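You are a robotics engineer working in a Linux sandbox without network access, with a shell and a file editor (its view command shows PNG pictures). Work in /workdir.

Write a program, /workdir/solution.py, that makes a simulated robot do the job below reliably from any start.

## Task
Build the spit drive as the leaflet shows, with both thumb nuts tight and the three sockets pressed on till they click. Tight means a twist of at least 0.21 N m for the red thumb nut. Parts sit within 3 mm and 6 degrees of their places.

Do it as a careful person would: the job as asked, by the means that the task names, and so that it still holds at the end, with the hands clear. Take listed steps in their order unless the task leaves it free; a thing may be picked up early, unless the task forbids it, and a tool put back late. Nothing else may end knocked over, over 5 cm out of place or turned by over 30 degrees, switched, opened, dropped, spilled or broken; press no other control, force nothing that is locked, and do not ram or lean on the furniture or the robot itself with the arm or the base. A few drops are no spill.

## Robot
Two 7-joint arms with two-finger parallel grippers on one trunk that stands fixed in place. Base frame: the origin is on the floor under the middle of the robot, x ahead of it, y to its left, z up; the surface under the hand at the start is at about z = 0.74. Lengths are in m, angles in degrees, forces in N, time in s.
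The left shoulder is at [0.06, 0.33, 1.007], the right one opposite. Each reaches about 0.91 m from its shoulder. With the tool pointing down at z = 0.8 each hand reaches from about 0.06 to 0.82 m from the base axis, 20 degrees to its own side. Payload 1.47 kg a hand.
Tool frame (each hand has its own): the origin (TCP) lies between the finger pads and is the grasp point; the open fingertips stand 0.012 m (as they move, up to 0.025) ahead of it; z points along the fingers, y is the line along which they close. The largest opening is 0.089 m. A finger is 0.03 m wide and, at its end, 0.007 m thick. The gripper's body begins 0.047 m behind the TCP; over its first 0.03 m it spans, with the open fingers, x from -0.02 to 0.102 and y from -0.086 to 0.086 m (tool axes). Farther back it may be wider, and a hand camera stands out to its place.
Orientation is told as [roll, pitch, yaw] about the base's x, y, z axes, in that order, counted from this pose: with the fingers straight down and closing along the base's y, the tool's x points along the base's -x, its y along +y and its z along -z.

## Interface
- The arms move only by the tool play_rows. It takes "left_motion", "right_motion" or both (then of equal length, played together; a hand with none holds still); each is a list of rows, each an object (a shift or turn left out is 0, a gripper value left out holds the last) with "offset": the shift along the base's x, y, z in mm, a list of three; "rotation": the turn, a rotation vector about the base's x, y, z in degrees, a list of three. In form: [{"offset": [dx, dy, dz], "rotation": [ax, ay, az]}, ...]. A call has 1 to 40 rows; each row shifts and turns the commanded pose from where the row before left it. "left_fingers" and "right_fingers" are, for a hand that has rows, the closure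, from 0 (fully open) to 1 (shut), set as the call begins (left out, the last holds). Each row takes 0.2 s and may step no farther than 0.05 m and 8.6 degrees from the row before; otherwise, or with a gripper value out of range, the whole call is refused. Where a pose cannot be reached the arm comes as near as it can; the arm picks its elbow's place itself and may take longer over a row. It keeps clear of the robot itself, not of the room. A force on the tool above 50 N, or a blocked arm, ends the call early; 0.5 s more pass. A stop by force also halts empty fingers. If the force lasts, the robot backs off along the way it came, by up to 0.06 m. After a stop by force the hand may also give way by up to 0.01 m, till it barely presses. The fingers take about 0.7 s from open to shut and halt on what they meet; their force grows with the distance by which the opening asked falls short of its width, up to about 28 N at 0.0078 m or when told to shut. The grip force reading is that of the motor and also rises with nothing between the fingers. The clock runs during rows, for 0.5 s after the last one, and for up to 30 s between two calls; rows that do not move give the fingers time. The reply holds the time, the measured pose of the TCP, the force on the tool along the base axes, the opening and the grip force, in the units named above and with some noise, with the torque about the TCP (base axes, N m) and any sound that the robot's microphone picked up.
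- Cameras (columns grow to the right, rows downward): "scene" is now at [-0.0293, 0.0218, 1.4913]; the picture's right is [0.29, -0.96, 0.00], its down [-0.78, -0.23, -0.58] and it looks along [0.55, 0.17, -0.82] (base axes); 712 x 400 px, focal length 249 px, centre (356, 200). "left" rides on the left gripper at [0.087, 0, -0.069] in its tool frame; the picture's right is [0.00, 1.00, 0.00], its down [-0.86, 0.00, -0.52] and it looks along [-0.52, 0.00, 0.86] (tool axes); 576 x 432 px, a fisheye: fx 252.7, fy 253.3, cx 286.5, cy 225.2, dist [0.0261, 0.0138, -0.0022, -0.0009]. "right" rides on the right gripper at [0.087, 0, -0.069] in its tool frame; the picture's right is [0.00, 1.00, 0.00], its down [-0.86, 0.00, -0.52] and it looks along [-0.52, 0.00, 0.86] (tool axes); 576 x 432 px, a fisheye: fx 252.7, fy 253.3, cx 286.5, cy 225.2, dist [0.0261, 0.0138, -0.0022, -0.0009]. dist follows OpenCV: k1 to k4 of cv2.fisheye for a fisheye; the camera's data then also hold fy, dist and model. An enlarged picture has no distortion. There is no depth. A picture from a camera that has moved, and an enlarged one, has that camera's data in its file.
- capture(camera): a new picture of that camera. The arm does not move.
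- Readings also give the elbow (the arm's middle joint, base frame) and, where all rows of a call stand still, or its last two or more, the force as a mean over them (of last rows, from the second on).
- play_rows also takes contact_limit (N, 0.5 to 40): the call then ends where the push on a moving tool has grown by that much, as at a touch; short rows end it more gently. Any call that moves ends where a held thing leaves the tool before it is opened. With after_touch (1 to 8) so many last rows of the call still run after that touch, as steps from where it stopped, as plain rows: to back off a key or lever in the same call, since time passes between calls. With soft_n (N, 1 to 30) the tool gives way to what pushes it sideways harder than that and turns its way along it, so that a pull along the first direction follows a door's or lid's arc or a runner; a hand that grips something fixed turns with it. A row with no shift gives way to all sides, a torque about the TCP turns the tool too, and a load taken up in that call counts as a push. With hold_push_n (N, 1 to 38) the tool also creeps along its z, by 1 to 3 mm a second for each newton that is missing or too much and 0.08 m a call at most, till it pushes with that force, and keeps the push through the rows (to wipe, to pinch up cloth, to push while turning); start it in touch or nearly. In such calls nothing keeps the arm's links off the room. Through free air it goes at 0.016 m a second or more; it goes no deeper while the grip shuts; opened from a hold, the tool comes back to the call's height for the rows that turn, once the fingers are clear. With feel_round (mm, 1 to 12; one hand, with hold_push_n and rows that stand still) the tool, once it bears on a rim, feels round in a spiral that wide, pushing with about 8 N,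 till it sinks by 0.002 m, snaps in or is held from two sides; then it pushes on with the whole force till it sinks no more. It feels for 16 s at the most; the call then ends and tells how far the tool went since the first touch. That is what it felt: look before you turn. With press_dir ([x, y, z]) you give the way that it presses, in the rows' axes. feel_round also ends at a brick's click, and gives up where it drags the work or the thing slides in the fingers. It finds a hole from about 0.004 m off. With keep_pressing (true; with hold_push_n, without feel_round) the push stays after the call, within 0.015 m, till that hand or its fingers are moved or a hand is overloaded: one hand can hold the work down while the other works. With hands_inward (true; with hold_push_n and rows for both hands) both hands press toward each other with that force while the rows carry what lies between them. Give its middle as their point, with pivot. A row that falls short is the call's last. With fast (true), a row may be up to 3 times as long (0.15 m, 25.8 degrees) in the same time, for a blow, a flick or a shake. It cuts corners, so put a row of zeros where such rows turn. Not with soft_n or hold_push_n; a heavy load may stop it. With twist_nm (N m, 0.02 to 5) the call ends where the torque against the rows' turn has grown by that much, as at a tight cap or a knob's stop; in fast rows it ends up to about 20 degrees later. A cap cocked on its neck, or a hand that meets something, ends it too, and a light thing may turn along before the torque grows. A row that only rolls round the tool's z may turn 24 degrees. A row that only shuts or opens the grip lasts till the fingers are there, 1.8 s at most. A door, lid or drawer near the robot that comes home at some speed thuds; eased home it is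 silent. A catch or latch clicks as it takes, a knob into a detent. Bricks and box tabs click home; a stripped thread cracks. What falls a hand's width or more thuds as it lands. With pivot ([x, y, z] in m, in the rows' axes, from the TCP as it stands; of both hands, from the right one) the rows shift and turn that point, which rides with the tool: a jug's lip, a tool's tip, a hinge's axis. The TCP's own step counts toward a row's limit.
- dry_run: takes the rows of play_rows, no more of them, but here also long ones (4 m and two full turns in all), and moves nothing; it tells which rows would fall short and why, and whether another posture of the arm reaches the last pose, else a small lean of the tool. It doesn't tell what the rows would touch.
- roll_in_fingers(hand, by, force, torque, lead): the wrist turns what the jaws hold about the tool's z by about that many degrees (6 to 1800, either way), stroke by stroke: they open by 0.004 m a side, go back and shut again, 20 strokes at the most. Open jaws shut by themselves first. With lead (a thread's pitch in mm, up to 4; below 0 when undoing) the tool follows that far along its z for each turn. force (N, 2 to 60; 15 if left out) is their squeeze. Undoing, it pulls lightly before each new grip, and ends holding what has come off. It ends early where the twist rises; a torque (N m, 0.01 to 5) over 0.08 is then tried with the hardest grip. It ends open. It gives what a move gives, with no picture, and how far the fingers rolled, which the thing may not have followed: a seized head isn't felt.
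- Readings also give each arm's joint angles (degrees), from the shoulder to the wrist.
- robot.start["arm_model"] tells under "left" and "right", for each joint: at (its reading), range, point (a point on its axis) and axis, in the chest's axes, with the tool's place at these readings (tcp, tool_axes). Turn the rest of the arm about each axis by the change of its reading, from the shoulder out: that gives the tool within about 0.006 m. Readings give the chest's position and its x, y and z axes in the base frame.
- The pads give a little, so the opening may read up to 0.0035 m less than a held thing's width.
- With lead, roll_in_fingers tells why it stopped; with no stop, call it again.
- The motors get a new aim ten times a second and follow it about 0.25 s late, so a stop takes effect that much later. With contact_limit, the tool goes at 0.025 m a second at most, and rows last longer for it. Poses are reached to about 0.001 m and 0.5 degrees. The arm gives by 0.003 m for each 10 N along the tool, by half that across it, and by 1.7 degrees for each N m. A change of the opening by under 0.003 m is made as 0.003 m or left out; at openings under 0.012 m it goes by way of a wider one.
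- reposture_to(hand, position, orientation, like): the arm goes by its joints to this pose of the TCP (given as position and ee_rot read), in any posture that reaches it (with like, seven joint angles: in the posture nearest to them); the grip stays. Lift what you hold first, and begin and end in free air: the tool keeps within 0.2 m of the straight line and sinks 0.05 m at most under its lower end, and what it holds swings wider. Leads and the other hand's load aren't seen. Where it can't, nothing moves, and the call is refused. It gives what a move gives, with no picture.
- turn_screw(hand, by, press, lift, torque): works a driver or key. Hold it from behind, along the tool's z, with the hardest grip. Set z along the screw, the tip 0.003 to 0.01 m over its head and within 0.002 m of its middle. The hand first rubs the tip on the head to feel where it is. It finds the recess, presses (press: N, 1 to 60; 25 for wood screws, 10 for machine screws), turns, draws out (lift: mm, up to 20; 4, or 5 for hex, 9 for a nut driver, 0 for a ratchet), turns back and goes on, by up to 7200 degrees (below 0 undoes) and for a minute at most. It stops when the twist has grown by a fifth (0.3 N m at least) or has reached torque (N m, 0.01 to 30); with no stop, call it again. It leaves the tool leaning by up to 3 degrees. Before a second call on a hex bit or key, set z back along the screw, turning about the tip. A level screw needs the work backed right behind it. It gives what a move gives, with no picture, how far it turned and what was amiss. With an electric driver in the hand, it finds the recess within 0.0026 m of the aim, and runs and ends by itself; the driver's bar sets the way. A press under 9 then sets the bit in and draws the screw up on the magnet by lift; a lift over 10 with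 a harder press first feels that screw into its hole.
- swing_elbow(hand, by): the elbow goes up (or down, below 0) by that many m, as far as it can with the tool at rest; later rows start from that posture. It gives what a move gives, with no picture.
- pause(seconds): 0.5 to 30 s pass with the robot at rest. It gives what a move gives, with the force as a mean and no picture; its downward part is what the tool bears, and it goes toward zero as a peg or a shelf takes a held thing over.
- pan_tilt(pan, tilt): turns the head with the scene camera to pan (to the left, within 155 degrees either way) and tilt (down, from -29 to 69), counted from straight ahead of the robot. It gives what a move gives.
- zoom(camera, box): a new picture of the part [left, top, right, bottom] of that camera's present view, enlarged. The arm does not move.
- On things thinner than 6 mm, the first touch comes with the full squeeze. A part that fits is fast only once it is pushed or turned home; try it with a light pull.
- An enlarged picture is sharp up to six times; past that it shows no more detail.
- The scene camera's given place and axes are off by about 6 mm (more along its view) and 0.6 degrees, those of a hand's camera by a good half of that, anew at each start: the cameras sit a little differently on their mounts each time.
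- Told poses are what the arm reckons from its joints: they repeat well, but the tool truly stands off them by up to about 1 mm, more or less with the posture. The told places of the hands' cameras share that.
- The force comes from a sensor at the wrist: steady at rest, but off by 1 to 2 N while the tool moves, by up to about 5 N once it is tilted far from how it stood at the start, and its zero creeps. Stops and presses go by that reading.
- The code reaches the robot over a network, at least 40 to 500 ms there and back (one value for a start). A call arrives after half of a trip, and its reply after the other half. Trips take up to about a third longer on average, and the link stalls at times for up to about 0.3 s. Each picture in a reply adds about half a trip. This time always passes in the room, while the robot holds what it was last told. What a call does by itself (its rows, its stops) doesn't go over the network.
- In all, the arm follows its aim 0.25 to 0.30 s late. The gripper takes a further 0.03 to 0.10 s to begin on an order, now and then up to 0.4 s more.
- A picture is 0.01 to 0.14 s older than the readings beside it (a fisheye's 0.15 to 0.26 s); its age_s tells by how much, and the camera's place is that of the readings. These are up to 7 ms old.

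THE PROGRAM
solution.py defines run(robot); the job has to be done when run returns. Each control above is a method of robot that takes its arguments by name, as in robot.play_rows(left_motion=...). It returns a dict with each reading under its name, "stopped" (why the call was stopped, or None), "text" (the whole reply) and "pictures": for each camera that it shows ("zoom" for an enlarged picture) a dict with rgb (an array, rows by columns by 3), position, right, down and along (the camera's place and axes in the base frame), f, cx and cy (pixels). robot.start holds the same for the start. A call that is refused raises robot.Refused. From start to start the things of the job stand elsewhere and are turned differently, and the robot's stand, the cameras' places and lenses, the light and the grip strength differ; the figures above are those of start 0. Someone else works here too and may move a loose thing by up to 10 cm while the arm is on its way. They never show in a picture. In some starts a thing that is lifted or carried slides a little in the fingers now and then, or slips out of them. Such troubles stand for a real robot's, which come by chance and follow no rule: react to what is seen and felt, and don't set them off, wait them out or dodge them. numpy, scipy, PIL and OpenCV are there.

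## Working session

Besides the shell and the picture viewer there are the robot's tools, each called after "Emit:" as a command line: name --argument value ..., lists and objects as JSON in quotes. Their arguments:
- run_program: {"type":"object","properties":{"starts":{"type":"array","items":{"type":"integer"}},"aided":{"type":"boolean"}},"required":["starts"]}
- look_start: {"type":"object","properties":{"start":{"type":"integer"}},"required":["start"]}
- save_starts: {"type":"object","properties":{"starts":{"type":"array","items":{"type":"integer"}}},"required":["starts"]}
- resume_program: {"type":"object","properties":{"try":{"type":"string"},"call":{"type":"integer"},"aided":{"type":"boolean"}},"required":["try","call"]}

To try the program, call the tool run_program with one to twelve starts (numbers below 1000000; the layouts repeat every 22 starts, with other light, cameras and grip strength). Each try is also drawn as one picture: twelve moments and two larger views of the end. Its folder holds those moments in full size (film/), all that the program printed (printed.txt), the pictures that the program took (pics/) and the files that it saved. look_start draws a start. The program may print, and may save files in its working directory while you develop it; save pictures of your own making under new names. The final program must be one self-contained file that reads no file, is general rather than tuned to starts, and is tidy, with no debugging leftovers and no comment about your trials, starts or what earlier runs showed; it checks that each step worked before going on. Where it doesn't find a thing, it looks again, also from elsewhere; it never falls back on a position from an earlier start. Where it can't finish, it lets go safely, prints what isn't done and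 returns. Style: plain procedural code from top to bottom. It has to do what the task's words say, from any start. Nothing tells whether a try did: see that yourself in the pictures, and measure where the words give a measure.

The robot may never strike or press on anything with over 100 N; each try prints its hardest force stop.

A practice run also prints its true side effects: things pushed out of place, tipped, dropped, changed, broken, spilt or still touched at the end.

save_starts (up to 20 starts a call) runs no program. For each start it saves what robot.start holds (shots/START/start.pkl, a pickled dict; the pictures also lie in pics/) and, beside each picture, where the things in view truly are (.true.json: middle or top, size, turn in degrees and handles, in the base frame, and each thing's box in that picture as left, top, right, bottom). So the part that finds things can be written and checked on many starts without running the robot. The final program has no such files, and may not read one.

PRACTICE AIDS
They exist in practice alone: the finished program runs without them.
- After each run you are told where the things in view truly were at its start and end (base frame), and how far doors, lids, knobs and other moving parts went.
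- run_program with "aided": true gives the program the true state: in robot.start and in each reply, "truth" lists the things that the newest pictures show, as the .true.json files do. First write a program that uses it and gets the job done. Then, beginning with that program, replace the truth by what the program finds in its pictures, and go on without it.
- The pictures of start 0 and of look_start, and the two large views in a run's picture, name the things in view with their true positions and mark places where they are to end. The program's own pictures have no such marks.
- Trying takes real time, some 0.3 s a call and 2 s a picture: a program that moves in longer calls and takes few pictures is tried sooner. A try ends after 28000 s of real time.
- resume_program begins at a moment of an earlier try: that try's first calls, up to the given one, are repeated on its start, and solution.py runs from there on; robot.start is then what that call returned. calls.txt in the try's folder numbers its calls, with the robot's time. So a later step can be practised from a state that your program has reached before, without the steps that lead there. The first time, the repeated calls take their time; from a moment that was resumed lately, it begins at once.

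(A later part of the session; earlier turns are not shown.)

View /workdir/runs/066_start218/film.png

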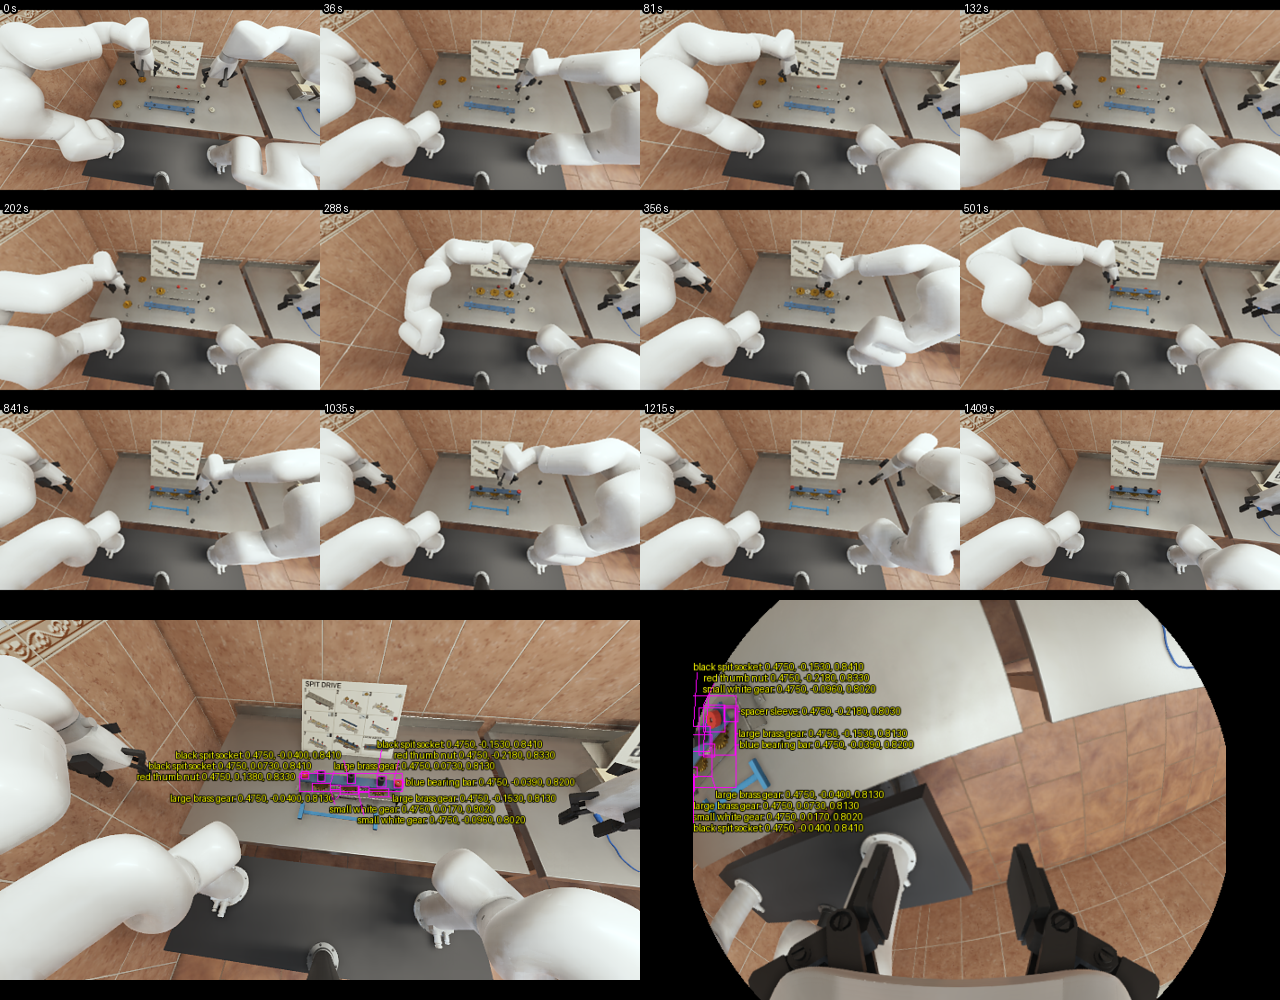

